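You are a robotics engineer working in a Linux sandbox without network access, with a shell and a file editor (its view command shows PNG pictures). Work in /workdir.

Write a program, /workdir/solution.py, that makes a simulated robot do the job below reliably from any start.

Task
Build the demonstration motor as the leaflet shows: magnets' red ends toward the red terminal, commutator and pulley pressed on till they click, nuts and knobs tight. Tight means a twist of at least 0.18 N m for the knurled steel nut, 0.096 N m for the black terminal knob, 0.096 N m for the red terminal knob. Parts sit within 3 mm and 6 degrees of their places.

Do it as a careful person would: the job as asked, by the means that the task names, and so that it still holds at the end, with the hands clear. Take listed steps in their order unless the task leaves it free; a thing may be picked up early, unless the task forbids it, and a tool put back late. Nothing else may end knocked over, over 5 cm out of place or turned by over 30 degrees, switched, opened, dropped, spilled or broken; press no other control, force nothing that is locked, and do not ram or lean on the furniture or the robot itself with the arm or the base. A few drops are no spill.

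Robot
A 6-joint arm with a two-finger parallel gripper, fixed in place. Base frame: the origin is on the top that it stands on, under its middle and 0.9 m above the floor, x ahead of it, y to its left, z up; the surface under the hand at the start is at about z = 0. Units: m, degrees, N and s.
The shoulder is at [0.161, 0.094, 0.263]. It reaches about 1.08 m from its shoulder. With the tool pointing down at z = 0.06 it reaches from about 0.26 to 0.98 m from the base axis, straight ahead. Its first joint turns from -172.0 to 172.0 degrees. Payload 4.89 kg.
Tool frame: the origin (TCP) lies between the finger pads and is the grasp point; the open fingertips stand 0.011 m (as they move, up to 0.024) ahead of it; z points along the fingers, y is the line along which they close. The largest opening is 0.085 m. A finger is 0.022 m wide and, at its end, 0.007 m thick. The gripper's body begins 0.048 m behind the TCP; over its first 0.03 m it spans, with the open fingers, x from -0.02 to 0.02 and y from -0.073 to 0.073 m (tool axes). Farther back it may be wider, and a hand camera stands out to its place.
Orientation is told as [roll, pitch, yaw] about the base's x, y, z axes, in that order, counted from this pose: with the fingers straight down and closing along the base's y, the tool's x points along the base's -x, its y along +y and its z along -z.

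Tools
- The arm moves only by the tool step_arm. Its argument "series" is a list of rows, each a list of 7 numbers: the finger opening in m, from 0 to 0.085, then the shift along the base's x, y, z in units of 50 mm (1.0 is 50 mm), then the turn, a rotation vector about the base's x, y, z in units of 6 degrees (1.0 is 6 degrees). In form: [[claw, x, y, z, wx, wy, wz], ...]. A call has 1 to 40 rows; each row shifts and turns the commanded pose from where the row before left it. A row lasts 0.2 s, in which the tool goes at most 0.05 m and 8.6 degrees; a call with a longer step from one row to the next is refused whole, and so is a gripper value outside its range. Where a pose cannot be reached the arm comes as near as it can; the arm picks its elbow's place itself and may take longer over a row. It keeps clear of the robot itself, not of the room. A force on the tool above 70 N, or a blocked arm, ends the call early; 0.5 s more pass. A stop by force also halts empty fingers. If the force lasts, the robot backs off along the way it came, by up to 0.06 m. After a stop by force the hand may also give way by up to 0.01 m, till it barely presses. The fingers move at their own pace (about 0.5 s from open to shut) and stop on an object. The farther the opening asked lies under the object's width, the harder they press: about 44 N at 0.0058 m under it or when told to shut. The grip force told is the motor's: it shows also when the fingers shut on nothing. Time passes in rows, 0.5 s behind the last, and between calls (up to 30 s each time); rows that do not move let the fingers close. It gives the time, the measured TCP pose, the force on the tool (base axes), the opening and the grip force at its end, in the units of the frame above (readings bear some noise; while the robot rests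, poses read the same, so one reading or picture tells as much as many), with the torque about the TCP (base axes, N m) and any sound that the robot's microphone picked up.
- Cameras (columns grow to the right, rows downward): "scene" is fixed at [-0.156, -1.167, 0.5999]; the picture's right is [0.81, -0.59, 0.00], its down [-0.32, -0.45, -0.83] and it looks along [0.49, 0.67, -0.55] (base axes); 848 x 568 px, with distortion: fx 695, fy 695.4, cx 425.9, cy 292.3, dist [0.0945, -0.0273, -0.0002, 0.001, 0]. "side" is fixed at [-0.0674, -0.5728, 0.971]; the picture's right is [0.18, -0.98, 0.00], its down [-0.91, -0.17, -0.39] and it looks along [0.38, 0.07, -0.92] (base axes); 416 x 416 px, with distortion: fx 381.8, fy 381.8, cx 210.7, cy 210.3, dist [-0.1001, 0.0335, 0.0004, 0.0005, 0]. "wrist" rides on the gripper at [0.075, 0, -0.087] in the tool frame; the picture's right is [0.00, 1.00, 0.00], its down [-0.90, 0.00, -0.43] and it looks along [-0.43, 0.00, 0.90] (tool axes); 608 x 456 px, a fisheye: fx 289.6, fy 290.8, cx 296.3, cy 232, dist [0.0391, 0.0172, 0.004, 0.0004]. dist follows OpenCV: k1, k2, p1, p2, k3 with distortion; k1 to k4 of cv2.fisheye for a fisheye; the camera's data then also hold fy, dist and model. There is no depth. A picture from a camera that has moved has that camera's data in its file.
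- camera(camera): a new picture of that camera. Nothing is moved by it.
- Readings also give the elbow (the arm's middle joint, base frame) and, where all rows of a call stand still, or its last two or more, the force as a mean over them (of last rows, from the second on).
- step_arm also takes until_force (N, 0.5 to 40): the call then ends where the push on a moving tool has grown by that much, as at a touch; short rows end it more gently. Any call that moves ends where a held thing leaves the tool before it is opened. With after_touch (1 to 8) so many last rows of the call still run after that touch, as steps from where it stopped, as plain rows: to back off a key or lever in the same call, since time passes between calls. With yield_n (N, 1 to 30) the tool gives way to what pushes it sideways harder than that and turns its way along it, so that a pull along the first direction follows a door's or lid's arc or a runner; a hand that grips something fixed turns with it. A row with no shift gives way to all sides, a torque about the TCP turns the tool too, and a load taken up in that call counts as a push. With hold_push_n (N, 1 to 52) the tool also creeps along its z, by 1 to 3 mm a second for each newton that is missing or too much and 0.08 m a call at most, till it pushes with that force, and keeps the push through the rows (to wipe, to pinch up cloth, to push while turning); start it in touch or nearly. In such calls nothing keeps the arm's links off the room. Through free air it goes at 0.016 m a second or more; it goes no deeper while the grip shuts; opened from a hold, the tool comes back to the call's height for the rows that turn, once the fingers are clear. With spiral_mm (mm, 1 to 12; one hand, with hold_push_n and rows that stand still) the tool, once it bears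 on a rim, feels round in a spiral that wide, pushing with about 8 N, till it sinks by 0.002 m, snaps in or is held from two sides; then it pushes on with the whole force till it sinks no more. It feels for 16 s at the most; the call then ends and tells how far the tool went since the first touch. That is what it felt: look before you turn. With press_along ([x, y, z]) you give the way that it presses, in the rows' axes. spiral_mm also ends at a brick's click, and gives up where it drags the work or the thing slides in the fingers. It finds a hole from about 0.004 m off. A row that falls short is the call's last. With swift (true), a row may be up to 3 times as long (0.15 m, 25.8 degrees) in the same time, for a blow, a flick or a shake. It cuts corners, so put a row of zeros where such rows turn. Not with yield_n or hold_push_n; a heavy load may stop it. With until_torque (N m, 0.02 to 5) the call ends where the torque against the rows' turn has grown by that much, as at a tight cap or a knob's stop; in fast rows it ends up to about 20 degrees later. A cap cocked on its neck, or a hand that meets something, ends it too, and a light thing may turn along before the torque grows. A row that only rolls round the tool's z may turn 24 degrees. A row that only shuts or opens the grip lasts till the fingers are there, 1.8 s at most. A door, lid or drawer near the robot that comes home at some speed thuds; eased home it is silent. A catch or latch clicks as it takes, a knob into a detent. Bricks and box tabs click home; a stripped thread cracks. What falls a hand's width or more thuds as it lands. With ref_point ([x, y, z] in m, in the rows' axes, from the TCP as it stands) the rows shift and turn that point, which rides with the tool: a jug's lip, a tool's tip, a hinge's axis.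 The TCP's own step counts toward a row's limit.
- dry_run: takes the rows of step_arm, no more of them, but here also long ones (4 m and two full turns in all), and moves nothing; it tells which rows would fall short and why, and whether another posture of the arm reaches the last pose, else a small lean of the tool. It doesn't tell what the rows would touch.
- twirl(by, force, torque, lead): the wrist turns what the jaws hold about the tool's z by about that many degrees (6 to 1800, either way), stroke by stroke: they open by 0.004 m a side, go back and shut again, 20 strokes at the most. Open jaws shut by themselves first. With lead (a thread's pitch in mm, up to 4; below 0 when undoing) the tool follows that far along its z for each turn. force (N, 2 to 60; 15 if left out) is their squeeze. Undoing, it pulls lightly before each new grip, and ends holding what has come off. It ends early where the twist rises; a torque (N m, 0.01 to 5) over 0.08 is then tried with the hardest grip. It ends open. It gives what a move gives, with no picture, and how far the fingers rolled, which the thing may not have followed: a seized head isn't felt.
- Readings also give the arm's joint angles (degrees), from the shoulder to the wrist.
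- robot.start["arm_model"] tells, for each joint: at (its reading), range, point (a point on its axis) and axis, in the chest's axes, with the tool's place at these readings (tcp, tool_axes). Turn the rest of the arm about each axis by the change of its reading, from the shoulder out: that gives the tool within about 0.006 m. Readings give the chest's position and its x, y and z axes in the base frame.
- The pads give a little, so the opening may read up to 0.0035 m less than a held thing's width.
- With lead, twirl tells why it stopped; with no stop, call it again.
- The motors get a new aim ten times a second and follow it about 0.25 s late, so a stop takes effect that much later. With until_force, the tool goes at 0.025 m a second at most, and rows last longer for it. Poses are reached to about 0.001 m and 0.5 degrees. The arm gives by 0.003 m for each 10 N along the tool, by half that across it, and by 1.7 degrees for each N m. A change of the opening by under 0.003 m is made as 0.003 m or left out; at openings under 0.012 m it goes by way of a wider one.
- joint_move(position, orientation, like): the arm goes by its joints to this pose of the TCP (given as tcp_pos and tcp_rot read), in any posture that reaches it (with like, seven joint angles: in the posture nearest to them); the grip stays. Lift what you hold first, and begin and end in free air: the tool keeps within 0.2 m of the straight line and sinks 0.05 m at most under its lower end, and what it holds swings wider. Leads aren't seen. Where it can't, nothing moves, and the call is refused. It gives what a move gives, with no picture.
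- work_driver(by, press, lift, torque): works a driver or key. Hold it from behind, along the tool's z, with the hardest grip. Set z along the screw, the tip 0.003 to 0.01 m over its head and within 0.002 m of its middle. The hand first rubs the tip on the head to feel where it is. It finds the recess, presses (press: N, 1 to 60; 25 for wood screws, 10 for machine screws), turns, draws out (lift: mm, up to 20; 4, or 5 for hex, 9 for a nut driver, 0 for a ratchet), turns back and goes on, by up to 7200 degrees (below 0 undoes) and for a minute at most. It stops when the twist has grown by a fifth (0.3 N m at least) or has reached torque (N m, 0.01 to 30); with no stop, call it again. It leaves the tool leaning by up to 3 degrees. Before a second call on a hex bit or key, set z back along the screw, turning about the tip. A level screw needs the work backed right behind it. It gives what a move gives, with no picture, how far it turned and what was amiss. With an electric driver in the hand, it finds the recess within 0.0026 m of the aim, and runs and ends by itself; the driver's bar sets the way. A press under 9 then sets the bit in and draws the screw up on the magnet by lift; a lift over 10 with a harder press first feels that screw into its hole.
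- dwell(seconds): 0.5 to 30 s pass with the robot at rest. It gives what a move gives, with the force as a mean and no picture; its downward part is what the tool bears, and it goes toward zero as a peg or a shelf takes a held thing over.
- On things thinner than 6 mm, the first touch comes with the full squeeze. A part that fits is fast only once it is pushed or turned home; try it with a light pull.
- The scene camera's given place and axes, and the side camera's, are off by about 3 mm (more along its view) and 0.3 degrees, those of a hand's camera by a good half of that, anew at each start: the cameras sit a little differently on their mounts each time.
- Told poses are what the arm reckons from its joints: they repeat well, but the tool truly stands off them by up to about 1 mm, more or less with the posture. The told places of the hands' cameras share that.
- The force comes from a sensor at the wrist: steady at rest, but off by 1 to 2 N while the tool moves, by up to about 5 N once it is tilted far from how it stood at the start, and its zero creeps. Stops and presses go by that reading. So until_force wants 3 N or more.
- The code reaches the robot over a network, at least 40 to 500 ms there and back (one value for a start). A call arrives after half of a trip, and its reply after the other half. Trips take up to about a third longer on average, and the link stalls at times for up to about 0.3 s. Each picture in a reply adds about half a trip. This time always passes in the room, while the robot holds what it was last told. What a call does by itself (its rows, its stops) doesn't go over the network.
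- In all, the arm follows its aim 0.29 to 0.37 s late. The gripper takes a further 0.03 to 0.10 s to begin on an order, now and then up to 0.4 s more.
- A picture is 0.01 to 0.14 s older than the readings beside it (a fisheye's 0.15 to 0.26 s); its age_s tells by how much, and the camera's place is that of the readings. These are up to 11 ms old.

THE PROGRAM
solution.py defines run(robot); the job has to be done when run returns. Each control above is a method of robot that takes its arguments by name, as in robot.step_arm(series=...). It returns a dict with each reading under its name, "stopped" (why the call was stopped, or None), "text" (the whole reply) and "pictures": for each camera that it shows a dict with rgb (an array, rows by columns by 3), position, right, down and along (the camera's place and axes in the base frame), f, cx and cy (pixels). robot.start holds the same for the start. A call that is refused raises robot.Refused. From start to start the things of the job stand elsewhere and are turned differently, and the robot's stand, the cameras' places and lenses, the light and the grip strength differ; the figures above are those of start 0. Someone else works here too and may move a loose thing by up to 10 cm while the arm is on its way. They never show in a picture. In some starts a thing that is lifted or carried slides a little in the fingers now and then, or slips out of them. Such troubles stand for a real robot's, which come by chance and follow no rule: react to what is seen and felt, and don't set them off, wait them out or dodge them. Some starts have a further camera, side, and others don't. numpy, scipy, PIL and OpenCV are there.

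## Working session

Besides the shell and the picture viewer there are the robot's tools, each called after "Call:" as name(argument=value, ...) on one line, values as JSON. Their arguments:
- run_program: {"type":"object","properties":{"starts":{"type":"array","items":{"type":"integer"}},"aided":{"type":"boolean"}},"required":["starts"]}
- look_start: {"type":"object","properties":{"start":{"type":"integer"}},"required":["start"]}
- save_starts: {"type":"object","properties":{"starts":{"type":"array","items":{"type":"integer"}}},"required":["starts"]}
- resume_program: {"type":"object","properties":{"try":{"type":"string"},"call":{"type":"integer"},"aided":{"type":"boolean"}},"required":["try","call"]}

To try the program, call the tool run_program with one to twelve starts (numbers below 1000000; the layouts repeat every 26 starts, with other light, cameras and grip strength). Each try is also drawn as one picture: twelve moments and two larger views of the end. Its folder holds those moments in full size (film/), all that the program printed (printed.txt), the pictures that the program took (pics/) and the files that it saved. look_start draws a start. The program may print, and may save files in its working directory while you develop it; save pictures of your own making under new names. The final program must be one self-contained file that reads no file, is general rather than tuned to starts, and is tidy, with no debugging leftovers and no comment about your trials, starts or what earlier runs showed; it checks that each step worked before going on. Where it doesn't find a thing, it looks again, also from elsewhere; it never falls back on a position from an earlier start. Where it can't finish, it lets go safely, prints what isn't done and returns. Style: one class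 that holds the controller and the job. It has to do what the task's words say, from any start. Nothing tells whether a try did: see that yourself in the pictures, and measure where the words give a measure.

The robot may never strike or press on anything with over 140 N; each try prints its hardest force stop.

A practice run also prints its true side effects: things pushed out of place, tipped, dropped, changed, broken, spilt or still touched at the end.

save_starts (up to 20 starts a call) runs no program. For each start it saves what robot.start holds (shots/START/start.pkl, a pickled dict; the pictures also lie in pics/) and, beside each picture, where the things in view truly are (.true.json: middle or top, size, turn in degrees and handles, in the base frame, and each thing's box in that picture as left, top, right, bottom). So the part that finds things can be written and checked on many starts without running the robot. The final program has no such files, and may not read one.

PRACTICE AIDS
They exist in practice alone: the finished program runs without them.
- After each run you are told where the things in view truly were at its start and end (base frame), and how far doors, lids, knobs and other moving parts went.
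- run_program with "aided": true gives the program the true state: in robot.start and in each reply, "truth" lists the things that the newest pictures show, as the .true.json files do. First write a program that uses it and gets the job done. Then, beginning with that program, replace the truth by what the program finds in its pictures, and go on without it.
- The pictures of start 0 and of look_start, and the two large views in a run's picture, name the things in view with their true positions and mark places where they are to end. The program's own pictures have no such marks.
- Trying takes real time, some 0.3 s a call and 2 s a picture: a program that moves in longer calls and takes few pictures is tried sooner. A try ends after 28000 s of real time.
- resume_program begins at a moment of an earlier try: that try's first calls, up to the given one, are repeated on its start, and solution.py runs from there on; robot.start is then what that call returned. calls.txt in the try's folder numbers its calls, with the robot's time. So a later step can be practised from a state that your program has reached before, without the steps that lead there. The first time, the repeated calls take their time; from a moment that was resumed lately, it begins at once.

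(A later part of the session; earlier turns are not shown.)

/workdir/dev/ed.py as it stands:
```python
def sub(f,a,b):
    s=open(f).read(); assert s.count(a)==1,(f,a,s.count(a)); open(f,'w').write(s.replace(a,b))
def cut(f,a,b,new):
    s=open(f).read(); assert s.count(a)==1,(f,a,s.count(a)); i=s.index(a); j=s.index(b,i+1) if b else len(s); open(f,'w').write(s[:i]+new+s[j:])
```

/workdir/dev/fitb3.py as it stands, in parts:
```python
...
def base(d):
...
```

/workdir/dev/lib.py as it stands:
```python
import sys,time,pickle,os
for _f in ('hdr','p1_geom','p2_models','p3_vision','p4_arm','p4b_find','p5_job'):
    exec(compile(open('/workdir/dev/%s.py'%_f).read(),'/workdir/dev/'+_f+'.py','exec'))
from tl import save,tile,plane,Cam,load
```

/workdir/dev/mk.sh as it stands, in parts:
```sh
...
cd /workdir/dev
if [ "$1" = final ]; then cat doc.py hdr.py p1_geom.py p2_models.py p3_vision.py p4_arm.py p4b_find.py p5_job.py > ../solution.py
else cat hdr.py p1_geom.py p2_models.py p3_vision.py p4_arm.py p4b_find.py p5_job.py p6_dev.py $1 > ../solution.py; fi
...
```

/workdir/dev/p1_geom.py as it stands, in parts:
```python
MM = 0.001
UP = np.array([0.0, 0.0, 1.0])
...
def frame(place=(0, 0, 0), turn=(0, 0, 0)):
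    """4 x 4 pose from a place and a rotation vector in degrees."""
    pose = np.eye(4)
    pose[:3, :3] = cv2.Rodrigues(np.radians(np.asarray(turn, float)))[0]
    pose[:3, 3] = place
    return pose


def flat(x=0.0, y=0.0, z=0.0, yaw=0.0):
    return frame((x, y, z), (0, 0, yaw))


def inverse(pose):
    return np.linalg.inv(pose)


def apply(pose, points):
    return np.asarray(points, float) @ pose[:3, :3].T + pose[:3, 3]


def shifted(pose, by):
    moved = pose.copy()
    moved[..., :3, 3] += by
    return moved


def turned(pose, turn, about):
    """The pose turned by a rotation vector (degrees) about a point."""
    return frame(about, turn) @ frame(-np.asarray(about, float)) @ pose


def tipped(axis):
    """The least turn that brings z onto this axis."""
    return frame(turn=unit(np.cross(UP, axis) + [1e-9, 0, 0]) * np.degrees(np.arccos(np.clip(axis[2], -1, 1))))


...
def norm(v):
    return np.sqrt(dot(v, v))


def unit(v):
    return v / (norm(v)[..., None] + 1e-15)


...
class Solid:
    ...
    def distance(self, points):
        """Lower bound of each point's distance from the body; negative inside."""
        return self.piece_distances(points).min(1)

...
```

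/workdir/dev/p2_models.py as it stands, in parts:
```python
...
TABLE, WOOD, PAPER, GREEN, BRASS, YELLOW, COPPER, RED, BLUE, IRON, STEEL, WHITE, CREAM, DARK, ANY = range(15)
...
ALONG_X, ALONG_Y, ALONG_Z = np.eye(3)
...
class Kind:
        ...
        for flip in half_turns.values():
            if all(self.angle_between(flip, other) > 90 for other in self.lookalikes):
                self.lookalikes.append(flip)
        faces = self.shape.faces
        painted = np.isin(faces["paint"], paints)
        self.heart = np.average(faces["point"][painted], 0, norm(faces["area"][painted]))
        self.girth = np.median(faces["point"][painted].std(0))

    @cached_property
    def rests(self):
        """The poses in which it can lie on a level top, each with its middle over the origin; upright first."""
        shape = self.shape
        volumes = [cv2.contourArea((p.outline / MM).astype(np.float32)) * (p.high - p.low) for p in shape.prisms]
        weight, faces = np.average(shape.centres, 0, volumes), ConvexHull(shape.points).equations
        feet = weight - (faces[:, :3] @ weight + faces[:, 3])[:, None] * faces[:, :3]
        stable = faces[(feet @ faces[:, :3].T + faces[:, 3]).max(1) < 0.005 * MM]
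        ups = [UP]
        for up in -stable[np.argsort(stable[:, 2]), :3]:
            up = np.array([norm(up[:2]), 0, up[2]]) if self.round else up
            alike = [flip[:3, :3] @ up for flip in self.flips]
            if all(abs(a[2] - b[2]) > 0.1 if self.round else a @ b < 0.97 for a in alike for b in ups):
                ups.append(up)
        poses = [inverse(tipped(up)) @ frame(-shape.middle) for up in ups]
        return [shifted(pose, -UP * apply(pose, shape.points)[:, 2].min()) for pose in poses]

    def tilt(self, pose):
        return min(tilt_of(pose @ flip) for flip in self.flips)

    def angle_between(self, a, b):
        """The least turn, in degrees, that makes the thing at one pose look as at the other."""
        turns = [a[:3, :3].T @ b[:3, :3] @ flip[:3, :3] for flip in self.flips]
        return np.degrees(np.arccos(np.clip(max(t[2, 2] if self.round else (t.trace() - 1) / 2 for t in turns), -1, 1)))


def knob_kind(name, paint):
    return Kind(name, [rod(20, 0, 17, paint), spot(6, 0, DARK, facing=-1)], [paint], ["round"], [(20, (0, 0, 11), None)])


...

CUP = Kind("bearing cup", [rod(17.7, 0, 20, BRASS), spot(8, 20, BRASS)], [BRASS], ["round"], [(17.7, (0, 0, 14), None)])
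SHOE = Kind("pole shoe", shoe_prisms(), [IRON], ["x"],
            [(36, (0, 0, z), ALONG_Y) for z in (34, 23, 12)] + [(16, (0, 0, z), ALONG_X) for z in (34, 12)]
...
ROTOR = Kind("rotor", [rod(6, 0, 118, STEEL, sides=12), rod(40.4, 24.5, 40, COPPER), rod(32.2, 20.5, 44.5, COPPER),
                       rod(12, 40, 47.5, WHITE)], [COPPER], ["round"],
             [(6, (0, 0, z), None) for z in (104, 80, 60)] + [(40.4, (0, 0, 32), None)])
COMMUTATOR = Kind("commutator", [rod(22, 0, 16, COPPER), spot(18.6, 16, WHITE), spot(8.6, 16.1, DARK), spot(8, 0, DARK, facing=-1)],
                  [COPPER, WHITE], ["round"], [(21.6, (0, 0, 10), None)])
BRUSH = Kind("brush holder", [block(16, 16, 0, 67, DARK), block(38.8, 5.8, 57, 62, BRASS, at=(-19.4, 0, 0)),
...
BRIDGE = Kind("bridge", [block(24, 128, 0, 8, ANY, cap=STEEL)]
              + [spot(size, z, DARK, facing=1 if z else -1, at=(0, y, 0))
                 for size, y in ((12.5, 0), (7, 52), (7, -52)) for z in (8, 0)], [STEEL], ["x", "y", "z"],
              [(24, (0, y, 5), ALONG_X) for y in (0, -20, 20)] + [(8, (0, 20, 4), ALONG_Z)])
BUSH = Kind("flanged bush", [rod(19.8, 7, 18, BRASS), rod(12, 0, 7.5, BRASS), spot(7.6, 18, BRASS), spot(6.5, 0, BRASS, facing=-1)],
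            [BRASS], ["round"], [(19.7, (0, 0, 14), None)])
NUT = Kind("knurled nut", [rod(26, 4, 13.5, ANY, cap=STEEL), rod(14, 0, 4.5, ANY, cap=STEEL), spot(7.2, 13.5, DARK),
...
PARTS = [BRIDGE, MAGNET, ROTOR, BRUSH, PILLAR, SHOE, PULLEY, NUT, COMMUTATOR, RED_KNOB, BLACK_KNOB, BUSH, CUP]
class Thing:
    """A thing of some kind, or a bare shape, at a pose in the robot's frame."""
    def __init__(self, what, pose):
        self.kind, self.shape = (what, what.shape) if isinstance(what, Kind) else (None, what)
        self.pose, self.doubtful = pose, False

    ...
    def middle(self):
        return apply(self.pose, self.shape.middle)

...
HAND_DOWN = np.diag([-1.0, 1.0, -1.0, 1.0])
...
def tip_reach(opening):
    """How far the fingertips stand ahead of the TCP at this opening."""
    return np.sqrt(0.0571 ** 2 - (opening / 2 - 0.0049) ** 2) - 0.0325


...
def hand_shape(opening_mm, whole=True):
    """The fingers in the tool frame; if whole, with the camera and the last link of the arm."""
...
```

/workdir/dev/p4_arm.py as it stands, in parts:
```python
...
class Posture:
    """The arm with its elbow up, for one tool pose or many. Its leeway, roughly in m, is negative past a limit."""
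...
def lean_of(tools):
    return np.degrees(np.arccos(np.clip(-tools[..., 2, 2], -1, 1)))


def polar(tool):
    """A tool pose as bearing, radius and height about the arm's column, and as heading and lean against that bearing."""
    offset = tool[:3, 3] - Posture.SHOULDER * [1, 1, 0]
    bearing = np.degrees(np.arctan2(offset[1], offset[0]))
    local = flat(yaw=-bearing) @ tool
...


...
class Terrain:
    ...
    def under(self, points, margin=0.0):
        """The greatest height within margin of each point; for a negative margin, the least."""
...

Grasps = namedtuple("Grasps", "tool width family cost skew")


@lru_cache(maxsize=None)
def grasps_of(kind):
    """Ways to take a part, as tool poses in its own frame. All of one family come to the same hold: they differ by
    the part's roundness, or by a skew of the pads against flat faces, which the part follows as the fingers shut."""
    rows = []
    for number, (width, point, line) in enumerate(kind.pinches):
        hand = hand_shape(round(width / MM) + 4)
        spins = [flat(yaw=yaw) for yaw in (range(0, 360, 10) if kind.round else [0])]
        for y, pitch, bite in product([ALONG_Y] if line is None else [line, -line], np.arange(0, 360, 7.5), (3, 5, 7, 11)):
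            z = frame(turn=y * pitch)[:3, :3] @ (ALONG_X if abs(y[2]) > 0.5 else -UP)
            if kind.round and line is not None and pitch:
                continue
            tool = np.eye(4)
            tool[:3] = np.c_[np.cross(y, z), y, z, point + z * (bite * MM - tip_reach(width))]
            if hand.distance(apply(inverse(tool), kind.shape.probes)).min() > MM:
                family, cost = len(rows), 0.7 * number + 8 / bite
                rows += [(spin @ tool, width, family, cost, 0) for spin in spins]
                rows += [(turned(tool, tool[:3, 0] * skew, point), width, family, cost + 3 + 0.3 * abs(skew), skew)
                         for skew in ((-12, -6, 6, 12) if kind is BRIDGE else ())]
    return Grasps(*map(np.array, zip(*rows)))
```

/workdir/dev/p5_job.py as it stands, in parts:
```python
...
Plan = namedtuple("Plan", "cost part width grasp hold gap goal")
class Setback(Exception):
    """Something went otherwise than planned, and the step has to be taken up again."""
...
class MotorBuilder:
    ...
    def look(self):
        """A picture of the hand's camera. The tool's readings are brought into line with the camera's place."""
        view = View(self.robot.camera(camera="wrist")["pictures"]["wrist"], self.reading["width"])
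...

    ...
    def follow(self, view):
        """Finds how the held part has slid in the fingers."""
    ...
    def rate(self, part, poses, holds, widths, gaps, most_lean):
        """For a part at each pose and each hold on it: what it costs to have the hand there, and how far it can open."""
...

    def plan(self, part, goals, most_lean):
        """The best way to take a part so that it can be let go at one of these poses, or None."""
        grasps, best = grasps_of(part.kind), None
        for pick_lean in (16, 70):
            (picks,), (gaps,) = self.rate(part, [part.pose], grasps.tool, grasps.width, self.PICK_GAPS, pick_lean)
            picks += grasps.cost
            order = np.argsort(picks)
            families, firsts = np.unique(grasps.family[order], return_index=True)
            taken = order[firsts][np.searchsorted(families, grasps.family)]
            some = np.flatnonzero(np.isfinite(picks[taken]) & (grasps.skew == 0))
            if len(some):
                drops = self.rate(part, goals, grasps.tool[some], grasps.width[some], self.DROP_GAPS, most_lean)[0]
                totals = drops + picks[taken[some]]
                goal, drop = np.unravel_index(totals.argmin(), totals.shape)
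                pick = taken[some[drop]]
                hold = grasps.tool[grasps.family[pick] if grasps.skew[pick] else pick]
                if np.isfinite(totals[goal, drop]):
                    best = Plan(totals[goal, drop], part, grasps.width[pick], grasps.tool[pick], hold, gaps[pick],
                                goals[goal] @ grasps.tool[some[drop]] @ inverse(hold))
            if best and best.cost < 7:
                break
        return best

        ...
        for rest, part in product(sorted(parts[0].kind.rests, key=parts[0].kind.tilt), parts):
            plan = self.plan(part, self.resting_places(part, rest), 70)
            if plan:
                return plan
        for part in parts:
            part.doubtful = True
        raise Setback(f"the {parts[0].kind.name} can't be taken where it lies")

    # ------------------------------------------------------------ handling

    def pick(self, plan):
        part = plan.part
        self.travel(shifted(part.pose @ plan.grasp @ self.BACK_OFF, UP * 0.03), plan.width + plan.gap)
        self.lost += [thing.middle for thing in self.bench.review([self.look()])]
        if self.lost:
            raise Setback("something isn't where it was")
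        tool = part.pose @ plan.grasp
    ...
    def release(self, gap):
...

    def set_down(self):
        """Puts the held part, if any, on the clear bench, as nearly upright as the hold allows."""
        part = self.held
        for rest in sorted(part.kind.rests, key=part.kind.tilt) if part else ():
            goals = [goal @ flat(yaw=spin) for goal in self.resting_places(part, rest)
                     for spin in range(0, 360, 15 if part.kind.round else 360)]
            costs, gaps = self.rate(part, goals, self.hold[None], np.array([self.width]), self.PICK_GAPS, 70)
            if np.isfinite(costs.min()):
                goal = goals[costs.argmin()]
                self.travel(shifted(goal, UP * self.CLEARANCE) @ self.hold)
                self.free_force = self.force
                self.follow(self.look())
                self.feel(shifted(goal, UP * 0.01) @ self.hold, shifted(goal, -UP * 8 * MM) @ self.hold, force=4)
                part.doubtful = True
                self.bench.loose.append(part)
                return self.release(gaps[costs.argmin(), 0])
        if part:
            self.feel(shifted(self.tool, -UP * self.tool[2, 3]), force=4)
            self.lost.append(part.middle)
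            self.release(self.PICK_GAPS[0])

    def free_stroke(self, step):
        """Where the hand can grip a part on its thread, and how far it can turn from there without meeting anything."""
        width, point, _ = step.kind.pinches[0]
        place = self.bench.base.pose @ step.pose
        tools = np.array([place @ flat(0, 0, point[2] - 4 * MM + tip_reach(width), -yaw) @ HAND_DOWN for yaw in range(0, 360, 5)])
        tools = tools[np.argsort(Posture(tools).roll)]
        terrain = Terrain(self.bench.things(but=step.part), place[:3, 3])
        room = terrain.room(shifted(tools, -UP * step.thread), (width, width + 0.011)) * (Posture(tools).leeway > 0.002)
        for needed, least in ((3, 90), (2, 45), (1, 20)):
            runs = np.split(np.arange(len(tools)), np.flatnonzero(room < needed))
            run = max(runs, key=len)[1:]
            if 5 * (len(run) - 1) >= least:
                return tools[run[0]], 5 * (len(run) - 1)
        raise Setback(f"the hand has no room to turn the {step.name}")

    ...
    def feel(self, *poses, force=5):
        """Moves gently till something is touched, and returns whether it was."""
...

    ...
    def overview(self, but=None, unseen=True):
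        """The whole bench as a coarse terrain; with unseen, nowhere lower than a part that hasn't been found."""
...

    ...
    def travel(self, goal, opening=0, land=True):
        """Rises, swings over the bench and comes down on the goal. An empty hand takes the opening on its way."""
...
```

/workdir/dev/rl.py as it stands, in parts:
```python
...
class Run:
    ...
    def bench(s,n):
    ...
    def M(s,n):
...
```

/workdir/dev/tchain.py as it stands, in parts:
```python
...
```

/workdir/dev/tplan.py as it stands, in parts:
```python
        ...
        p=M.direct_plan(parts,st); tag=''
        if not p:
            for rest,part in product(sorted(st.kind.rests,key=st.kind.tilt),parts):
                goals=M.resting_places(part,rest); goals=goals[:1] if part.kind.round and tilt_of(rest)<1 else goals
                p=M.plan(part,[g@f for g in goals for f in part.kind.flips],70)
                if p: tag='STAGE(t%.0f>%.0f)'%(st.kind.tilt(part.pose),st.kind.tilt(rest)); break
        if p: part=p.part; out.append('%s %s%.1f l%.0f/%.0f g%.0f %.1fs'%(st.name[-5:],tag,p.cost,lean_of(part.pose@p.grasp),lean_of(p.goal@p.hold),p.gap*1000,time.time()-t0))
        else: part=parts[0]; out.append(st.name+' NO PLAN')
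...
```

```bash
cd /workdir/dev; python3 - <<'E'
from ed import *
cut('p4_arm.py','Grasps = namedtuple',None,'''Grasps = namedtuple("Grasps", "tool width family cost skew")
PAD_SPOTS = [(11, 0), (7, 0), (5, 0), (3, 0), (2, 5), (2, -5), (-1, 0), (-3, 3), (-3, -3)]


def contact_patch(shape, width, point, line):
    """The points between two pads that close along a line where they would touch the shape."""
    across = np.eye(3)[np.abs(line) < 0.5]
    points = point + np.mgrid[-20:21, -20:21].reshape(2, -1).T @ across * MM
    gaps = np.maximum(*(shape.distance(points + side * line * (width / 2 + MM)) for side in (1, -1)))
    return points[np.abs(gaps - gaps[len(gaps) // 2]) < 0.05 * MM]


@lru_cache(maxsize=None)
def grasps_of(kind):
    """Ways to take a part, as tool poses in its own frame. All of one family come to the same hold: they differ by
    the part's roundness, or by a skew of the pads against flat faces, which the part follows as the fingers shut.
    PAD_SPOTS tells where on the pads the pinch lies: so many mm behind their tips and beside their middle."""
    rows = []
    spins = [flat(yaw=yaw) for yaw in (range(0, 360, 10) if kind.round else [0])]
    for number, (width, point, line) in enumerate(kind.pinches):
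        hand, lines = hand_shape(round(width / MM) + 4), [ALONG_Y] if line is None else [line, -line]
        patch = contact_patch(kind.shape, width, point, lines[0])
        for y, pitch, (bite, aside) in product(lines, [0] if kind.round and line is not None else np.arange(0, 360, 7.5), PAD_SPOTS):
            z = frame(turn=y * pitch)[:3, :3] @ (ALONG_X if abs(y[2]) > 0.5 else -UP)
            tool = np.eye(4)
            tool[:3] = np.c_[np.cross(y, z), y, z, point + z * (bite * MM - tip_reach(width)) + np.cross(y, z) * aside * MM]
            touched = apply(inverse(tool), patch)
            touched = touched[(np.abs(touched[:, 0]) < 9.5 * MM) & (touched[:, 2] < tip_reach(width) - 1.5 * MM)]
            if len(touched) >= 4 and hand.distance(apply(inverse(tool), kind.shape.probes)).min() > MM:
                family, cost = len(rows), 0.7 * number + min(8 / max(bite, 1), 5 - bite / 2) + 15 / len(touched) * (bite < 3)
                rows += [(spin @ tool, width, family, cost, 0) for spin in spins]
                rows += [(turned(tool, tool[:3, 0] * skew, point), width, family, cost + 3 + 0.3 * abs(skew), skew)
                         for skew in ((-12, -6, 6, 12) if kind is BRIDGE and bite >= 3 else ())]
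    return Grasps(*map(np.array, zip(*rows)))
''')
E
cat > t4.py <<'E'
from lib import *
for k in PARTS:
    t0=time.time(); g=grasps_of(k); print(k.name,len(g.tool),len(set(g.family)),[len(contact_patch(k.shape,w,p,ALONG_Y if l is None else l)) for w,p,l in k.pinches],'%.1fs'%(time.time()-t0))
E
python3 t4.py; (python3 tchain.py 026_start4 bridge magnet brush pillar shoe > /tmp/c1.txt &  python3 tchain.py 026_start4 pulley nut comm red bush cup > /tmp/c2.txt; wait); cat /tmp/c1.txt /tmp/c2.txt
```

```text
bridge 7976 2880 [451, 451, 451, 1019] 2.0s
bar magnet 4320 4320 [779, 703, 703, 437, 943] 1.6s
rotor 36648 1018 [36, 41, 40, 18] 0.9s
brush holder 2444 2444 [627, 779, 779] 0.7s
pillar 39348 1093 [33, 41, 33] 0.5s
pole shoe 5184 5184 [646, 779, 646, 1326, 1326, 741] 1.5s
pulley 12960 360 [29, 293] 0.3s
knurled nut 10872 302 [11, 69] 0.3s
commutator 12240 340 [17] 0.2s
red knob 12492 347 [20] 0.1s
black knob 12492 347 [20] 0.1s
flanged bush 10836 301 [12] 0.1s
bearing cup 12528 348 [23] 0.2s
bridge rest0 t0: DIRECT 3.1 3s
bridge rest1 t90: >r1(3.4 w8 l0/0) >r1(3.3 w8 l0/0) >r1(3.3 w8 l0/0) >r1(3.3 w8 l0/0) LOOP 10s
bridge rest2 t90: >r0(14.7 w24 l68/22) DIRECT 6.2 4s
bar magnet rest0 t0: DIRECT 2.1 3s
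bar magnet rest1 t90: >r0(15.6 w55 l60/30) DIRECT 1.9 1s
bar magnet rest2 t90: >r0(9.8 w22 l67/22) DIRECT 4.3 2s
bar magnet rest3 t90: >r0(13.7 w22 l68/23) DIRECT 5.6 2s
brush holder rest0 t0: DIRECT 2.8 1s
brush holder rest1 t56: >r0(4.3 w16 l11/45) DIRECT 2.8 1s
brush holder rest2 t90: >r2(2.1 w16 l0/0) >r2(1.7 w16 l0/0) >r2(1.7 w16 l0/0) >r2(1.7 w16 l0/0) LOOP 9s
brush holder rest3 t90: >r0(13.4 w16 l37/52) DIRECT 2.8 1s
brush holder rest4 t90: >r0(13.3 w16 l52/38) DIRECT 2.7 1s
brush holder rest5 t166: >r2(13.4 w16 l62/38) >r2(1.7 w16 l0/0) >r2(1.7 w16 l0/0) >r2(1.7 w16 l0/0) LOOP 9s
brush holder rest6 t166: >r1(10.3 w16 l52/64) >r0(4.4 w16 l11/45) DIRECT 2.8 3s
brush holder rest7 t180: >r2(12.0 w16 l38/53) >r0(11.7 w16 l45/45) DIRECT 2.4 4s
pillar rest0 t0: DIRECT 1.2 4s
pillar rest1 t90: >r0(13.2 w16 l60/30) DIRECT 1.2 5s
pole shoe rest0 t0: DIRECT 1.5 2s
pole shoe rest1 t90: >r0(11.4 w36 l60/30) DIRECT 2.5 1s
pole shoe rest2 t90: >r0(9.5 w16 l60/30) DIRECT 1.3 2s
pole shoe rest3 t90: >r0(11.4 w36 l60/30) DIRECT 3.7 1s
pulley rest0 t0: DIRECT -0.5 3s
pulley rest1 t49: >r0(5.3 w36 l12/38) DIRECT -0.5 2s
pulley rest2 t90: >r0(8.5 w36 l60/30) DIRECT -0.5 3s
pulley rest3 t180: >r2(15.7 w36 l22/68) >r0(8.9 w36 l37/52) DIRECT -0.5 7s
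knurled nut rest0 t0: DIRECT 1.2 2s
knurled nut rest1 t90: >r0(10.0 w25 l60/30) DIRECT 1.2 2s
knurled nut rest2 t180: >r2(2.7 w25 l0/0) >r2(2.7 w25 l0/0) >r2(2.7 w25 l0/0) >r2(2.7 w25 l0/0) LOOP 10s
commutator rest0 t0: DIRECT 4.3 1s
commutator rest1 t90: >r0(14.3 w22 l67/23) DIRECT 4.3 2s
commutator rest2 t180: >r1(15.0 w22 l30/60) >r1(1.5 w22 l0/0) >r1(1.2 w22 l0/0) >r1(1.2 w22 l0/0) LOOP 9s
red knob rest0 t0: DIRECT 2.2 1s
red knob rest1 t90: >r0(14.5 w20 l22/68) DIRECT 2.2 2s
red knob rest2 t180: >r1(16.3 w20 l30/60) >r0(14.4 w20 l22/68) DIRECT 2.2 5s
flanged bush rest0 t0: DIRECT 3.1 1s
flanged bush rest1 t61: >r0(6.7 w20 l31/30) DIRECT 3.1 2s
flanged bush rest2 t90: >r0(10.9 w20 l30/60) DIRECT 3.1 1s
flanged bush rest3 t180: >r3(5.9 w20 l0/0) >r3(5.9 w20 l0/0) >r3(5.9 w20 l0/0) >r3(5.9 w20 l0/0) LOOP 14s
bearing cup rest0 t0: DIRECT 1.7 1s
bearing cup rest1 t90: >r0(13.2 w18 l60/30) DIRECT 1.8 2s
bearing cup rest2 t180: >r1(15.8 w18 l53/38) >r1(1.2 w18 l0/0) >r1(1.2 w18 l0/0) >r1(1.2 w18 l0/0) LOOP 8s
```

```bash
cd /workdir/dev; python3 - <<'E'
from ed import *
sub('p4_arm.py','''0.7 * number + min(8 / max(bite, 1), 5 - bite / 2) + 15 / len(touched) * (bite < 3)''','''0.7 * number + (8 / bite if bite > 2 else 5 - bite / 2 + 15 / len(touched))''')
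cut('p2_models.py','    @cached_property\n    def rests','        feet = weight','''    @cached_property
    def weight(self):
        """Its centre of mass."""
        volumes = [cv2.contourArea((p.outline / MM).astype(np.float32)) * (p.high - p.low) for p in self.shape.prisms]
        return np.average(self.shape.centres, 0, volumes)

    def grounded(self, pose):
        return shifted(pose, -UP * apply(pose, self.shape.points)[:, 2].min())

    def leanings(self, rest, angle):
        """The poses, tipped by this angle from a rest, from which it sinks back into that rest."""
        paths = [[self.grounded(frame(turn=axis * angle * share) @ rest) for share in (1.25, 1, 0.6, 0.3, 0)]
                 for axis in (ALONG_X, -ALONG_X, ALONG_Y, -ALONG_Y)]
        return [path[1] for path in paths if (np.diff([apply(pose, self.weight)[2] for pose in path]) < 0).all()]

    @cached_property
    def rests(self):
        """The poses in which it can lie on a level top, each with its middle over the origin; upright first."""
        weight, faces = self.weight, ConvexHull(self.shape.points).equations
''')
sub('p2_models.py','''        poses = [inverse(tipped(up)) @ frame(-shape.middle) for up in ups]
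        return [shifted(pose, -UP * apply(pose, shape.points)[:, 2].min()) for pose in poses]
''','''        return [self.grounded(inverse(tipped(up)) @ frame(-self.shape.middle)) for up in ups]
''')
cut('p5_job.py','    def plan(self','    # ------------------------------------------------------------ handling','''    def plan(self, part, choices, pick_lean, drop_lean):
        """The best way to take a part so that it can be let go at a goal of the first list that allows it, or None."""
        grasps = grasps_of(part.kind)
        (picks,), (gaps,) = self.rate(part, [part.pose], grasps.tool, grasps.width, self.PICK_GAPS, pick_lean)
        picks += grasps.cost
        order = np.argsort(picks)
        families, firsts = np.unique(grasps.family[order], return_index=True)
        taken = order[firsts][np.searchsorted(families, grasps.family)]
        some = np.flatnonzero(np.isfinite(picks[taken]) & (grasps.skew == 0))
        for goals in choices if len(some) else ():
            drops = self.rate(part, goals, grasps.tool[some], grasps.width[some], self.DROP_GAPS, drop_lean)[0]
            totals = drops + picks[taken[some]]
            goal, drop = np.unravel_index(totals.argmin(), totals.shape)
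            pick = taken[some[drop]]
            hold = grasps.tool[grasps.family[pick] if grasps.skew[pick] else pick]
            if np.isfinite(totals[goal, drop]):
                return Plan(totals[goal, drop], part, grasps.width[pick], grasps.tool[pick], hold, gaps[pick],
                            goals[goal] @ grasps.tool[some[drop]] @ inverse(hold))
        return None

    def direct_plan(self, parts, step):
        """The best way to take one of these parts straight to its place, or None."""
        goals = [self.bench.base.pose @ step.pose @ flip for flip in step.kind.flips]
        drop_lean = 10 if step.pressed else 60 if step.kind is ROTOR else 25
        parts = [part for part in parts if part.kind.tilt(part.pose) < 5 or part.kind is ROTOR]
        for pick_lean, most in ((16, 7), (70, np.inf)):
            plans = [plan for part in parts if (plan := self.plan(part, [goals], pick_lean, drop_lean)) and plan.cost < most]
            if plans:
                return min(plans, key=lambda plan: plan.cost)
        return None

    def clear_spot(self, part):
        """A place on the bench with room round it, easy to reach."""
        spots = apply(self.bench.base.pose, np.mgrid[-0.26:0.36:0.02, -0.27:-0.1:0.02, 0:1].reshape(3, -1).T) * [1, 1, 0]
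        terrain = self.overview(but=part, unseen=False)
        room = sum(terrain.under(spots, margin) == 0 for margin in (0.03, 0.05, 0.07, 0.09, 0.12))
        leeway = Posture(np.array([frame(spot, (0, 0, polar(frame(spot))[0])) @ HAND_DOWN for spot in spots])).leeway
        return spots[np.argmax(room + 30 * leeway.clip(max=0.12) - norm(spots - part.middle))]

    def resting_places(self, part):
        """Lists of poses on the clear bench, the better first: standing, nearer to standing than the part was, tipped
        so as to sink into such a rest, in any other rest. A part that lies had best point its top at the robot."""
        kind, spot = part.kind, self.clear_spot(part)
        rests = sorted(kind.rests, key=kind.tilt)
        gains = max(1, sum(kind.tilt(rest) < part.tilt - 10 for rest in rests))
        tiers = ([[rest] for rest in rests[:gains]] + [kind.leanings(rest, angle) for angle in (14, 55) for rest in rests[:gains]]
                 + [[rest] for rest in rests[gains:]])
        for tier in tiers:
            poses = [flat(*spot, yaw) @ pose @ flip for pose in tier for flip in kind.flips
                     for yaw in range(0, 360, 360 if kind.round and abs(pose[2, 2]) > 0.99 else 30)]
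            yield from filter(None, ([pose for pose in poses if pose[:3, 2] @ unit(spot) < -0.7], poses))

    def staging_plan(self, parts):
        for part in sorted(parts, key=lambda part: part.kind.tilt(part.pose)):
            part.tilt = part.kind.tilt(part.pose)
            plan = self.plan(part, self.resting_places(part), 70, 70)
            if plan:
                return plan
        for part in parts:
            part.doubtful = True
        raise Setback(f"the {parts[0].kind.name} can't be taken where it lies")

''')
cut('p5_job.py','        for rest in sorted(part.kind.rests, key=part.kind.tilt) if part','            costs, gaps = self.rate(part, goals, self.hold','''        for goals in self.resting_places(part) if part else ():
            goals = [goal @ flat(yaw=spin) for goal in goals for spin in range(0, 360, 10 if part.kind.round else 360)]
''')
sub('p2_models.py','self.pose, self.doubtful = pose, False','self.pose, self.doubtful, self.tilt = pose, False, 0')
E
cat > tchain.py <<'E'
from rl import *
r=Run(sys.argv[1]); n=max(r.S); M=r.M(n); b=M.bench; B=b.base.pose
kinds=[k for k in PARTS if len(sys.argv)<3 or any(a in k.name for a in sys.argv[2:])]
def settle(kind,pose):
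    h=lambda p: apply(kind.grounded(p),kind.weight)[2]
    for step in (2,.5,.1):
        while True:
            c=min((turned(pose,apply(flat(yaw=a),(step,0,0)),apply(pose,kind.weight)) for a in range(0,360,10)),key=h)
            if h(c)>h(pose)-1e-7: break
            pose=c
    return kind.grounded(pose)
for kind in kinds:
    st=[s for s in M.steps if s.kind is kind][0]
    b.built=[Thing(s.kind,B@s.pose) for s in M.steps[:M.steps.index(st)]]; b.missing=lambda k:0
    for i,rest in enumerate(kind.rests):
        t0=time.time(); part=Thing(kind,flat(*apply(B,(0.05,-0.17,0))[:2],0,20+100*i)@rest); b.loose=[part]; line='%s rest%d t%.0f:'%(kind.name,i,kind.tilt(rest))
        for k in range(5):
            p=M.direct_plan([part],st)
            if p: line+=' DIRECT %.1f'%p.cost; break
            try: p=M.staging_plan([part])
            except Setback: line+=' NOPLAN'; break
            g=p.goal if kind.tilt(p.goal)<1 else settle(kind,p.goal)
            line+=' >t%.0f/%.0f(%.1f w%.0f l%.0f/%.0f)'%(kind.tilt(p.goal),kind.tilt(g),p.cost,p.width*1000,lean_of(part.pose@p.grasp),lean_of(p.goal@p.hold)); part.pose=g
        else: line+=' LOOP'
        print(line,'%.0fs'%(time.time()-t0),flush=True)
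E
(python3 tchain.py 026_start4 bridge magnet brush pillar shoe > /tmp/c1.txt &  python3 tchain.py 026_start4 pulley nut comm red bush cup > /tmp/c2.txt; wait); cat /tmp/c1.txt /tmp/c2.txt
```

```text
bridge rest0 t0: DIRECT 3.1 3s
bridge rest1 t90: >t55/0(9.5 w8 l0/35) DIRECT 6.3 2s
bridge rest2 t90: >t0/0(15.6 w24 l67/23) DIRECT 3.2 2s
bar magnet rest0 t0: DIRECT 2.1 2s
bar magnet rest1 t90: >t0/0(15.1 w55 l52/38) DIRECT 1.9 1s
bar magnet rest2 t90: >t0/0(12.0 w22 l30/60) DIRECT 1.9 1s
bar magnet rest3 t90: >t0/0(11.6 w22 l45/45) DIRECT 1.7 1s
brush holder rest0 t0: DIRECT 4.1 1s
brush holder rest1 t56: >t0/0(5.4 w16 l34/22) DIRECT 4.0 2s
brush holder rest2 t90: >t0/0(11.4 w16 l37/52) DIRECT 3.6 1s
brush holder rest3 t90: >t0/0(12.8 w16 l37/52) DIRECT 4.0 1s
brush holder rest4 t90: >t0/0(15.8 w16 l30/60) DIRECT 3.8 1s
brush holder rest5 t166: >t56/56(11.5 w16 l52/64) >t0/0(5.6 w16 l41/15) DIRECT 4.0 3s
brush holder rest6 t166: >t56/56(21.4 w16 l59/56) >t0/0(5.3 w16 l4/52) DIRECT 4.0 2s
brush holder rest7 t180: >t90/90(15.2 w16 l68/23) >t0/0(12.0 w16 l60/30) DIRECT 3.6 2s
pillar rest0 t0: DIRECT 2.4 4s
pillar rest1 t90: >t0/0(13.5 w16 l60/30) DIRECT 3.8 5s
pole shoe rest0 t0: DIRECT 2.7 2s
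pole shoe rest1 t90: >t0/0(12.3 w36 l60/30) DIRECT 2.3 1s
pole shoe rest2 t90: >t0/0(10.2 w16 l37/52) DIRECT 2.6 1s
pole shoe rest3 t90: >t0/0(12.2 w36 l45/45) DIRECT 4.6 1s
pulley rest0 t0: DIRECT 0.7 3s
pulley rest1 t49: >t0/0(5.2 w36 l35/15) DIRECT 0.8 4s
pulley rest2 t90: >t0/0(12.5 w36 l36/60) DIRECT 0.8 3s
pulley rest3 t180: >t90/90(15.7 w36 l22/68) >t0/0(8.7 w36 l45/45) DIRECT 0.8 4s
knurled nut rest0 t0: DIRECT 1.2 2s
knurled nut rest1 t90: >t0/0(14.8 w25 l30/60) DIRECT 1.2 2s
knurled nut rest2 t180: >t180/180(2.7 w25 l0/0) >t180/180(2.7 w25 l0/0) >t180/180(2.7 w25 l0/0) >t180/180(2.7 w25 l0/0) >t180/180(2.7 w25 l0/0) LOOP 8s
commutator rest0 t0: DIRECT 4.3 1s
commutator rest1 t90: >t14/0(8.9 w22 l30/46) DIRECT 4.3 3s
commutator rest2 t180: >t90/90(15.0 w22 l30/60) >t14/0(9.2 w22 l30/46) DIRECT 4.3 5s
red knob rest0 t0: DIRECT 2.2 1s
red knob rest1 t90: >t0/0(14.6 w20 l22/68) DIRECT 2.2 2s
red knob rest2 t180: >t90/90(16.3 w20 l30/60) >t14/0(9.3 w20 l23/53) DIRECT 2.2 4s
flanged bush rest0 t0: DIRECT 3.1 1s
flanged bush rest1 t61: >t0/0(6.6 w20 l31/30) DIRECT 3.1 2s
flanged bush rest2 t90: >t61/61(5.0 w20 l15/14) >t0/0(6.8 w20 l31/30) DIRECT 3.1 2s
flanged bush rest3 t180: >t180/180(5.9 w20 l0/0) >t180/180(5.9 w20 l0/0) >t180/180(5.9 w20 l0/0) >t180/180(5.9 w20 l0/0) >t180/180(5.9 w20 l0/0) LOOP 8s
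bearing cup rest0 t0: DIRECT 1.7 1s
bearing cup rest1 t90: >t14/0(9.5 w18 l22/53) DIRECT 1.8 2s
bearing cup rest2 t180: >t90/90(15.8 w18 l53/38) >t14/0(15.2 w18 l11/68) DIRECT 1.8 3s
```

```bash
cd /workdir/dev; python3 - <<'E'
from ed import *
sub('p2_models.py','self.pose, self.doubtful, self.tilt = pose, False, 0','self.pose, self.doubtful = pose, False')
sub('p4_arm.py','(-1, 0), (-3, 3), (-3, -3)]','(0, 0), (-1, 2), (-1, -2)]')
sub('p4_arm.py','len(touched) >= 4','len(touched) >= 3')
cut('p5_job.py','    def resting_places(self','    # ------------------------------------------------------------ handling','''    def resting_places(self, part):
        """Lists of poses on the clear bench: in each rest or tipped so as to sink into it, the most upright first.
        A part that lies is best stood up later if its top points at the robot."""
        kind, spot = part.kind, self.clear_spot(part)
        for rest, angle in product(sorted(kind.rests, key=kind.tilt), (0, 14, 28, 55)):
            poses = [flat(*spot, yaw) @ pose @ flip for pose in (kind.leanings(rest, angle) if angle else [rest])
                     for flip in kind.flips for yaw in range(0, 360, 360 if kind.round and abs(pose[2, 2]) > 0.99 else 30)]
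            yield from filter(None, ([pose for pose in poses if pose[:3, 2] @ unit(spot) < -0.7], poses))

    def staging_plan(self, parts):
        """A way to bring one of these parts to the clear bench, as nearly upright as may be."""
        for part in sorted(parts, key=lambda part: part.kind.tilt(part.pose)):
            plan = self.plan(part, self.resting_places(part), 70, 70, 18)
            if plan:
                return plan
        for part in parts:
            part.doubtful = True
        raise Setback(f"the {parts[0].kind.name} can't be taken where it lies")

''')
sub('p5_job.py','def plan(self, part, choices, pick_lean, drop_lean):','def plan(self, part, choices, pick_lean, drop_lean, most):')
sub('p5_job.py','if np.isfinite(totals[goal, drop]):','if totals[goal, drop] < most:')
sub('p5_job.py','''((16, 7), (70, np.inf)):
            plans = [plan for part in parts if (plan := self.plan(part, [goals], pick_lean, drop_lean)) and plan.cost < most]
''','''((16, 7), (70, 18)):
            plans = [plan for part in parts if (plan := self.plan(part, [goals], pick_lean, drop_lean, most))]
''')
cut('p5_job.py','    def set_down(self','    def free_stroke','''    def set_down(self):
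        """Puts the held part, if any, on the clear bench, as nearly upright as the hold allows."""
        part = self.held
        if not part:
            return
        holds = np.array([flat(yaw=spin) @ self.hold for spin in range(0, 360, 10 if part.kind.round else 360)])
        for goals in self.resting_places(part):
            costs, gaps = self.rate(part, goals, holds, np.full(len(holds), self.width), self.PICK_GAPS, 70)
            goal, hold = np.unravel_index(costs.argmin(), costs.shape)
            if costs[goal, hold] < 14:
                tool, gap = goals[goal] @ holds[hold], gaps[goal, hold]
                self.travel(shifted(tool, UP * self.CLEARANCE))
                break
        else:
            tool, gap = shifted(self.tool, -UP * self.tool[2, 3]), self.PICK_GAPS[0]
        self.free_force = self.force
        self.feel(shifted(tool, -UP * 0.015), force=4)
        self.follow(self.look())
        part.doubtful = True
        self.bench.loose.append(part)
        self.release(gap)

''')
E
(python3 tchain.py 026_start0 bridge magnet brush pillar shoe > /tmp/c1.txt &  python3 tchain.py 026_start0 pulley nut comm red bush cup > /tmp/c2.txt; wait); cat /tmp/c1.txt /tmp/c2.txt
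```

```text
bridge rest0 t0: DIRECT 3.1 3s
bridge rest1 t90: >t55/0(9.7 w8 l0/35) DIRECT 5.8 3s
bridge rest2 t90: >t14/0(6.9 w24 l68/8) DIRECT 5.5 8s
bar magnet rest0 t0: DIRECT 2.1 3s
bar magnet rest1 t90: >t0/0(15.0 w55 l60/30) DIRECT 2.0 1s
bar magnet rest2 t90: >t0/0(12.1 w22 l30/60) DIRECT 2.2 1s
bar magnet rest3 t90: >t0/0(9.6 w22 l67/22) DIRECT 1.7 1s
brush holder rest0 t0: DIRECT 4.0 1s
brush holder rest1 t56: >t0/0(5.3 w16 l56/0) DIRECT 4.1 2s
brush holder rest2 t90: >t0/0(11.4 w16 l60/30) DIRECT 3.6 1s
brush holder rest3 t90: >t0/0(12.8 w16 l60/30) DIRECT 4.0 1s
brush holder rest4 t90: >t145/90(13.6 w16 l38/60) >t0/0(11.5 w16 l53/38) DIRECT 3.6 2s
brush holder rest5 t166: >t70/56(12.5 w16 l37/65) >t0/0(5.4 w16 l11/45) DIRECT 4.1 2s
brush holder rest6 t166: >t70/56(9.8 w16 l52/50) >t0/0(5.3 w16 l4/52) DIRECT 4.1 2s
brush holder rest7 t180: >t84/56(10.9 w16 l38/58) >t0/0(5.3 w16 l4/52) DIRECT 4.1 2s
pillar rest0 t0: DIRECT 2.4 4s
pillar rest1 t90: >t0/0(12.9 w16 l60/30) DIRECT 2.4 5s
pole shoe rest0 t0: DIRECT 2.4 2s
pole shoe rest1 t90: >t0/0(11.4 w36 l60/30) DIRECT 3.0 1s
pole shoe rest2 t90: >t0/0(10.1 w16 l60/30) DIRECT 2.3 1s
pole shoe rest3 t90: >t0/0(12.1 w36 l53/38) DIRECT 4.6 1s
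pulley rest0 t0: DIRECT 0.7 3s
pulley rest1 t49: >t0/0(5.2 w36 l49/0) DIRECT 0.7 5s
pulley rest2 t90: >t0/0(12.6 w36 l36/60) DIRECT 0.7 3s
pulley rest3 t180: >t90/90(16.0 w36 l22/68) >t0/0(8.7 w36 l45/45) DIRECT 0.7 7s
knurled nut rest0 t0: DIRECT 1.2 2s
knurled nut rest1 t90: >t0/0(9.9 w25 l60/30) DIRECT 1.2 2s
knurled nut rest2 t180: >t104/90(15.4 w25 l15/61) >t14/0(13.4 w25 l15/61) DIRECT 1.2 5s
commutator rest0 t0: DIRECT 4.3 2s
commutator rest1 t90: >t0/0(15.3 w22 l52/38) DIRECT 4.3 2s
commutator rest2 t180: >t104/90(13.0 w22 l23/54) >t0/0(16.2 w22 l53/38) DIRECT 4.3 4s
red knob rest0 t0: DIRECT 1.6 2s
red knob rest1 t90: >t0/0(14.8 w20 l22/68) DIRECT 1.6 3s
red knob rest2 t180: >t104/90(12.7 w20 l23/54) >t0/0(15.5 w20 l45/45) DIRECT 1.6 5s
flanged bush rest0 t0: DIRECT 3.1 1s
flanged bush rest1 t61: >t0/0(6.6 w20 l31/30) DIRECT 3.1 2s
flanged bush rest2 t90: >t14/0(9.7 w20 l18/61) DIRECT 3.1 2s
flanged bush rest3 t180: >t104/90(15.2 w20 l15/61) >t14/0(8.9 w20 l15/61) DIRECT 3.1 4s
bearing cup rest0 t0: DIRECT 1.7 1s
bearing cup rest1 t90: >t0/0(13.1 w18 l60/30) DIRECT 1.7 2s
bearing cup rest2 t180: >t104/90(13.0 w18 l23/54) >t0/0(14.1 w18 l53/38) DIRECT 1.7 4s
```

```bash
cd /workdir/dev; python3 - <<'E'
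from ed import *
cut('p5_job.py','        holds = np.array([flat(yaw=spin) @ self.hold','        part.doubtful = True\n        self.bench.loose.append(part)','''        spins = np.array([flat(yaw=spin) for spin in range(0, 360, 10 if part.kind.round else 360)])
        for goals in self.resting_places(part):
            costs, gaps = self.rate(part, goals, spins @ self.hold, np.full(len(spins), self.width), self.PICK_GAPS, 70)
            which, spin = np.unravel_index(costs.argmin(), costs.shape)
            if costs[which, spin] < 14:
                goal, gap = goals[which] @ spins[spin], gaps[which, spin]
                self.travel(shifted(goal, UP * self.CLEARANCE) @ self.hold)
                break
        else:
            goal, gap = part.kind.grounded(part.pose), self.PICK_GAPS[0]
        self.free_force = self.force
        self.follow(self.look())
        self.feel(shifted(goal, UP * 0.01) @ self.hold, shifted(goal, -UP * 8 * MM) @ self.hold, force=4)
''')
sub('p2_models.py','["round"], [(20, (0, 0, 11), None)])','["round"],\n                [(20, (0, 0, 11), None), (17, (0, 0, 8.5), ALONG_Z)])')
sub('p2_models.py','[BRASS], ["round"], [(17.7, (0, 0, 14), None)])','[BRASS], ["round"],\n           [(17.7, (0, 0, 14), None), (20, (0, 0, 10), ALONG_Z)])')
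sub('p2_models.py','[(21.6, (0, 0, 10), None)])','[(21.6, (0, 0, 10), None), (16, (0, 0, 8), ALONG_Z)])')
sub('p2_models.py','[(19.7, (0, 0, 14), None)])','[(19.7, (0, 0, 14), None), (18, (0, 0, 9), ALONG_Z)])')
cut('tplan.py','        if not p:\n','        if p: part=p.part','''        if not p:
            try: p=M.staging_plan(parts); tag='STAGE(t%.0f>%.0f)'%(st.kind.tilt(p.part.pose),st.kind.tilt(p.goal))
            except Setback: pass
''')
sub('p4_arm.py','''    gaps = np.maximum(*(shape.distance(points + side * line * (width / 2 + MM)) for side in (1, -1)))
    return points[np.abs(gaps - gaps[len(gaps) // 2]) < 0.05 * MM]''','''    gaps = np.maximum(*(shape.distance(points + side * line * (width / 2 + MM)) for side in (1, -1)))
    return points[np.abs(gaps - gaps[len(gaps) // 2]) < (0.3 if line[2] else 0.05) * MM]''')
E
python3 t4.py; sed -n 1,30p tf.py; (python3 tplan.py 31 41 46 > /tmp/c1.txt &  python3 tplan.py 48 49 45 > /tmp/c2.txt; wait); cat /tmp/c1.txt /tmp/c2.txt
```

```text
bridge 7992 2896 [451, 451, 451, 1107] 1.3s
bar magnet 4320 4320 [779, 703, 703, 437, 1025] 1.1s
rotor 39780 1105 [36, 41, 40, 18] 0.7s
brush holder 2444 2444 [627, 779, 779] 0.6s
pillar 41544 1154 [33, 41, 33] 0.4s
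pole shoe 5184 5184 [646, 779, 646, 1326, 1326, 741] 1.3s
pulley 16056 446 [29, 309] 0.2s
knurled nut 13500 375 [11, 213] 0.3s
commutator 14688 408 [17, 465] 0.1s
red knob 14832 412 [20, 401] 0.2s
black knob 14832 412 [20, 401] 0.1s
flanged bush 13248 368 [12, 161] 0.2s
bearing cup 14832 412 [23, 325] 0.2s
from data import *
R=pickle.load(open('cal.pkl','rb'))
def load_views(S):
    _,V=views(S); c=R[S]
    for v in V: v.mount(c['mount']); v.balance(c['table'])
    return c['B'],V
def best_views(V,p,n):
    return sorted([v for v in V if v.sees(p)],key=lambda v:norm(v.eye-p))[:n]
if __name__=='__main__':
  out_all={}
  for S in STARTS[:int(sys.argv[1])]:
    B,V=load_views(S); t0=time.time(); out=[]
    things=[Thing(BASE.shape,B,BASE)]; line=''
    for kinds,z in (((PLAIN_TRAY,FITTED_TRAY),.009),)*2+(((RACK,),.018),)+(((LEAFLET,),0),)*2:
        sw=Sweep(V,B,(-.9,-.35),(.55,.5),.005,[z]); ter=Terrain(things,B[:3,3],1.0,.004)
        sc,at=sw.footprint(kinds[0],ter.under(sw.points,.01)==0); res=[]
        for kind in kinds:
            for yaw in (0,180):
                pose=at@flat(yaw=yaw)@frame(-kind.shape.middle*[1,1,0]); t=Thing(kind.shape,pose,kind); pts=apply(pose,kind.shape.few_faces['point'])
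                vs=sorted(V,key=lambda v:-(v.sees(pts)/norm(pts-v.eye)).sum())[:4]
                sg=[Sighting(t,v,things) for v in vs]; t.pose=fit_edges(sg,pose,(5,5,0,0,0,1.5),(6,4,3,2)); l=sum(s.match(t.pose) for s in sg); res.append((l[1]-.4*l[0],t,likeness(sg,t.pose)))
        res.sort(key=lambda r:-r[0]); l,t,lk=res[0]; things.append(t); q=inverse(B)@t.pose
        line+=' | %s %.2f (%.0f %.0f %.0f) %.2f d%.0f'%(t.kind.name[:6],sc,*(q[:2,3]*1000),yaw_of(q),lk[0],l-res[1][0])
    print(S,line,'%.1f'%(time.time()-t0)); out_all[S]=[(t.kind.name,t.pose) for t in things]
  pickle.dump(out_all,open('furn.pkl','wb'))
31 39s g cup 1.8 l0/0 g12 2.4s;  shoe 2.0 l8/8 g12 3.7s;  shoe 3.9 l0/0 g12 0.4s; agnet 1.8 l0/0 g12 2.3s; agnet 6.8 l8/8 g12 0.2s; rotor 0.7 l0/0 g12 6.9s; commutator NO PLAN; older 4.0 l8/8 g12 1.0s; older 3.7 l8/8 g12 0.2s; illar 2.4 l0/0 g12 6.4s; illar 3.6 l8/8 g12 2.8s; ridge 1.4 l0/0 g12 2.4s;  bush 3.1 l0/0 g12 1.2s; t nut 1.2 l0/0 g12 3.4s stroke 335; d nut 1.6 l0/0 g12 1.5s stroke 335; ulley 3.6 l8/8 g12 1.2s;  knob 6.3 l15/15 g12 0.9s stroke 105;  knob 1.6 l0/0 g12 1.6s stroke 125
41 24s g cup 1.8 l0/0 g12 1.2s;  shoe 2.3 l8/8 g12 0.3s;  shoe STAGE(t18>0)2.3 l18/0 g12 4.4s; agnet 1.9 l0/0 g12 0.6s; agnet 1.9 l0/0 g12 0.3s; rotor 0.7 l0/0 g12 5.1s; tator 4.1 l7/8 g12 1.1s; older 4.0 l7/8 g12 0.4s; older 3.7 l8/8 g12 0.2s; illar 2.4 l0/0 g12 4.0s; illar 4.7 l15/15 g12 1.4s; ridge 5.0 l8/8 g12 0.2s; flanged bush NO PLAN; t nut 8.4 l23/22 g12 0.4s stroke 330; second nut MISSING; ulley 0.8 l0/0 g12 1.3s;  knob 1.6 l0/0 g12 1.3s stroke 105;  knob 1.6 l0/0 g12 1.0s stroke 125
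46 23s g cup STAGE(t90>14)12.9 l15/61 g12 1.1s;  shoe 2.0 l8/8 g12 0.7s;  shoe 2.4 l8/8 g12 0.4s; agnet 2.2 l0/0 g12 0.6s; agnet 2.2 l0/0 g12 0.3s; rotor 0.8 l0/0 g12 5.0s; tator 4.1 l8/8 g12 1.2s; older 4.0 l8/8 g12 0.4s; older 3.7 l8/8 g12 0.2s; illar 3.6 l8/8 g12 3.3s; illar 5.3 l15/15 g12 0.8s; ridge 4.6 l7/8 g12 0.3s;  bush 3.1 l0/0 g12 1.0s; t nut 1.2 l0/0 g12 2.6s stroke 330; d nut 1.2 l0/0 g12 1.3s stroke 330; ulley 0.8 l0/0 g12 1.4s;  knob 1.4 l0/0 g12 1.4s stroke 105;  knob 2.9 l0/0 g12 1.1s stroke 125
48 41s g cup 1.8 l0/0 g12 2.6s;  shoe 3.9 l0/0 g12 3.1s;  shoe STAGE(t90>90)9.4 l0/0 g12 1.0s; agnet 1.9 l0/0 g12 2.4s; agnet 2.0 l0/0 g12 0.3s; rotor 0.8 l0/0 g12 6.6s; tator 4.1 l8/8 g12 1.5s; older 4.0 l8/8 g12 1.1s; older 3.7 l8/8 g12 0.2s; illar 2.4 l0/0 g12 6.3s; illar 3.6 l7/8 g12 2.7s; ridge 1.4 l0/0 g12 2.4s;  bush 12.1 l22/22 g12 1.0s; t nut 1.2 l0/0 g12 3.4s stroke 330; d nut 1.2 l0/0 g12 1.6s stroke 330; ulley 2.1 l7/8 g12 1.2s;  knob STAGE(t0>0)11.3 l30/30 g12 1.4s stroke 105;  knob 1.4 l0/0 g12 1.5s stroke 125
49 26s g cup 1.7 l0/0 g12 1.4s;  shoe 2.5 l8/8 g12 0.4s;  shoe STAGE(t90>0)12.9 l37/52 g12 0.5s; agnet 1.9 l0/0 g12 0.7s; agnet 1.9 l0/0 g12 0.3s; rotor 0.7 l0/0 g12 5.9s; tator 6.1 l8/8 g12 0.6s; older 4.0 l8/8 g12 0.4s; older 3.7 l8/8 g12 0.2s; illar 2.4 l0/0 g12 4.8s; illar 4.0 l8/8 g12 1.8s; ridge 2.1 l0/0 g12 0.4s;  bush 3.3 l0/0 g12 0.9s; t nut 1.2 l0/0 g12 2.9s stroke 335; d nut 1.2 l0/0 g12 1.6s stroke 335; ulley STAGE(t55>0)7.3 l3/52 g12 0.7s;  knob 1.6 l0/0 g12 1.6s stroke 105;  knob 1.7 l0/0 g12 1.1s stroke 125
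45 25s g cup 1.8 l0/0 g12 1.1s;  shoe 3.9 l0/0 g12 0.3s;  shoe STAGE(t18>0)2.3 l18/0 g12 6.0s; agnet 1.6 l0/0 g12 0.5s; agnet 2.7 l0/0 g12 0.2s; rotor 0.8 l0/0 g12 5.3s; tator 4.1 l7/8 g12 1.1s; older 4.0 l8/8 g12 0.4s; older 3.7 l8/8 g12 0.2s; illar 3.6 l7/8 g12 2.8s; illar 6.0 l15/15 g12 0.7s; ridge 6.1 l15/15 g12 0.2s;  bush 3.4 l0/0 g12 0.8s; t nut 1.2 l0/0 g12 1.3s stroke 330; d nut STAGE(t0>0)9.1 l30/30 g12 0.8s stroke 330; ulley STAGE(t52>0)5.9 l9/45 g12 1.5s;  knob 3.2 l0/0 g12 0.9s stroke 105;  knob 1.4 l0/0 g12 0.9s stroke 125
```

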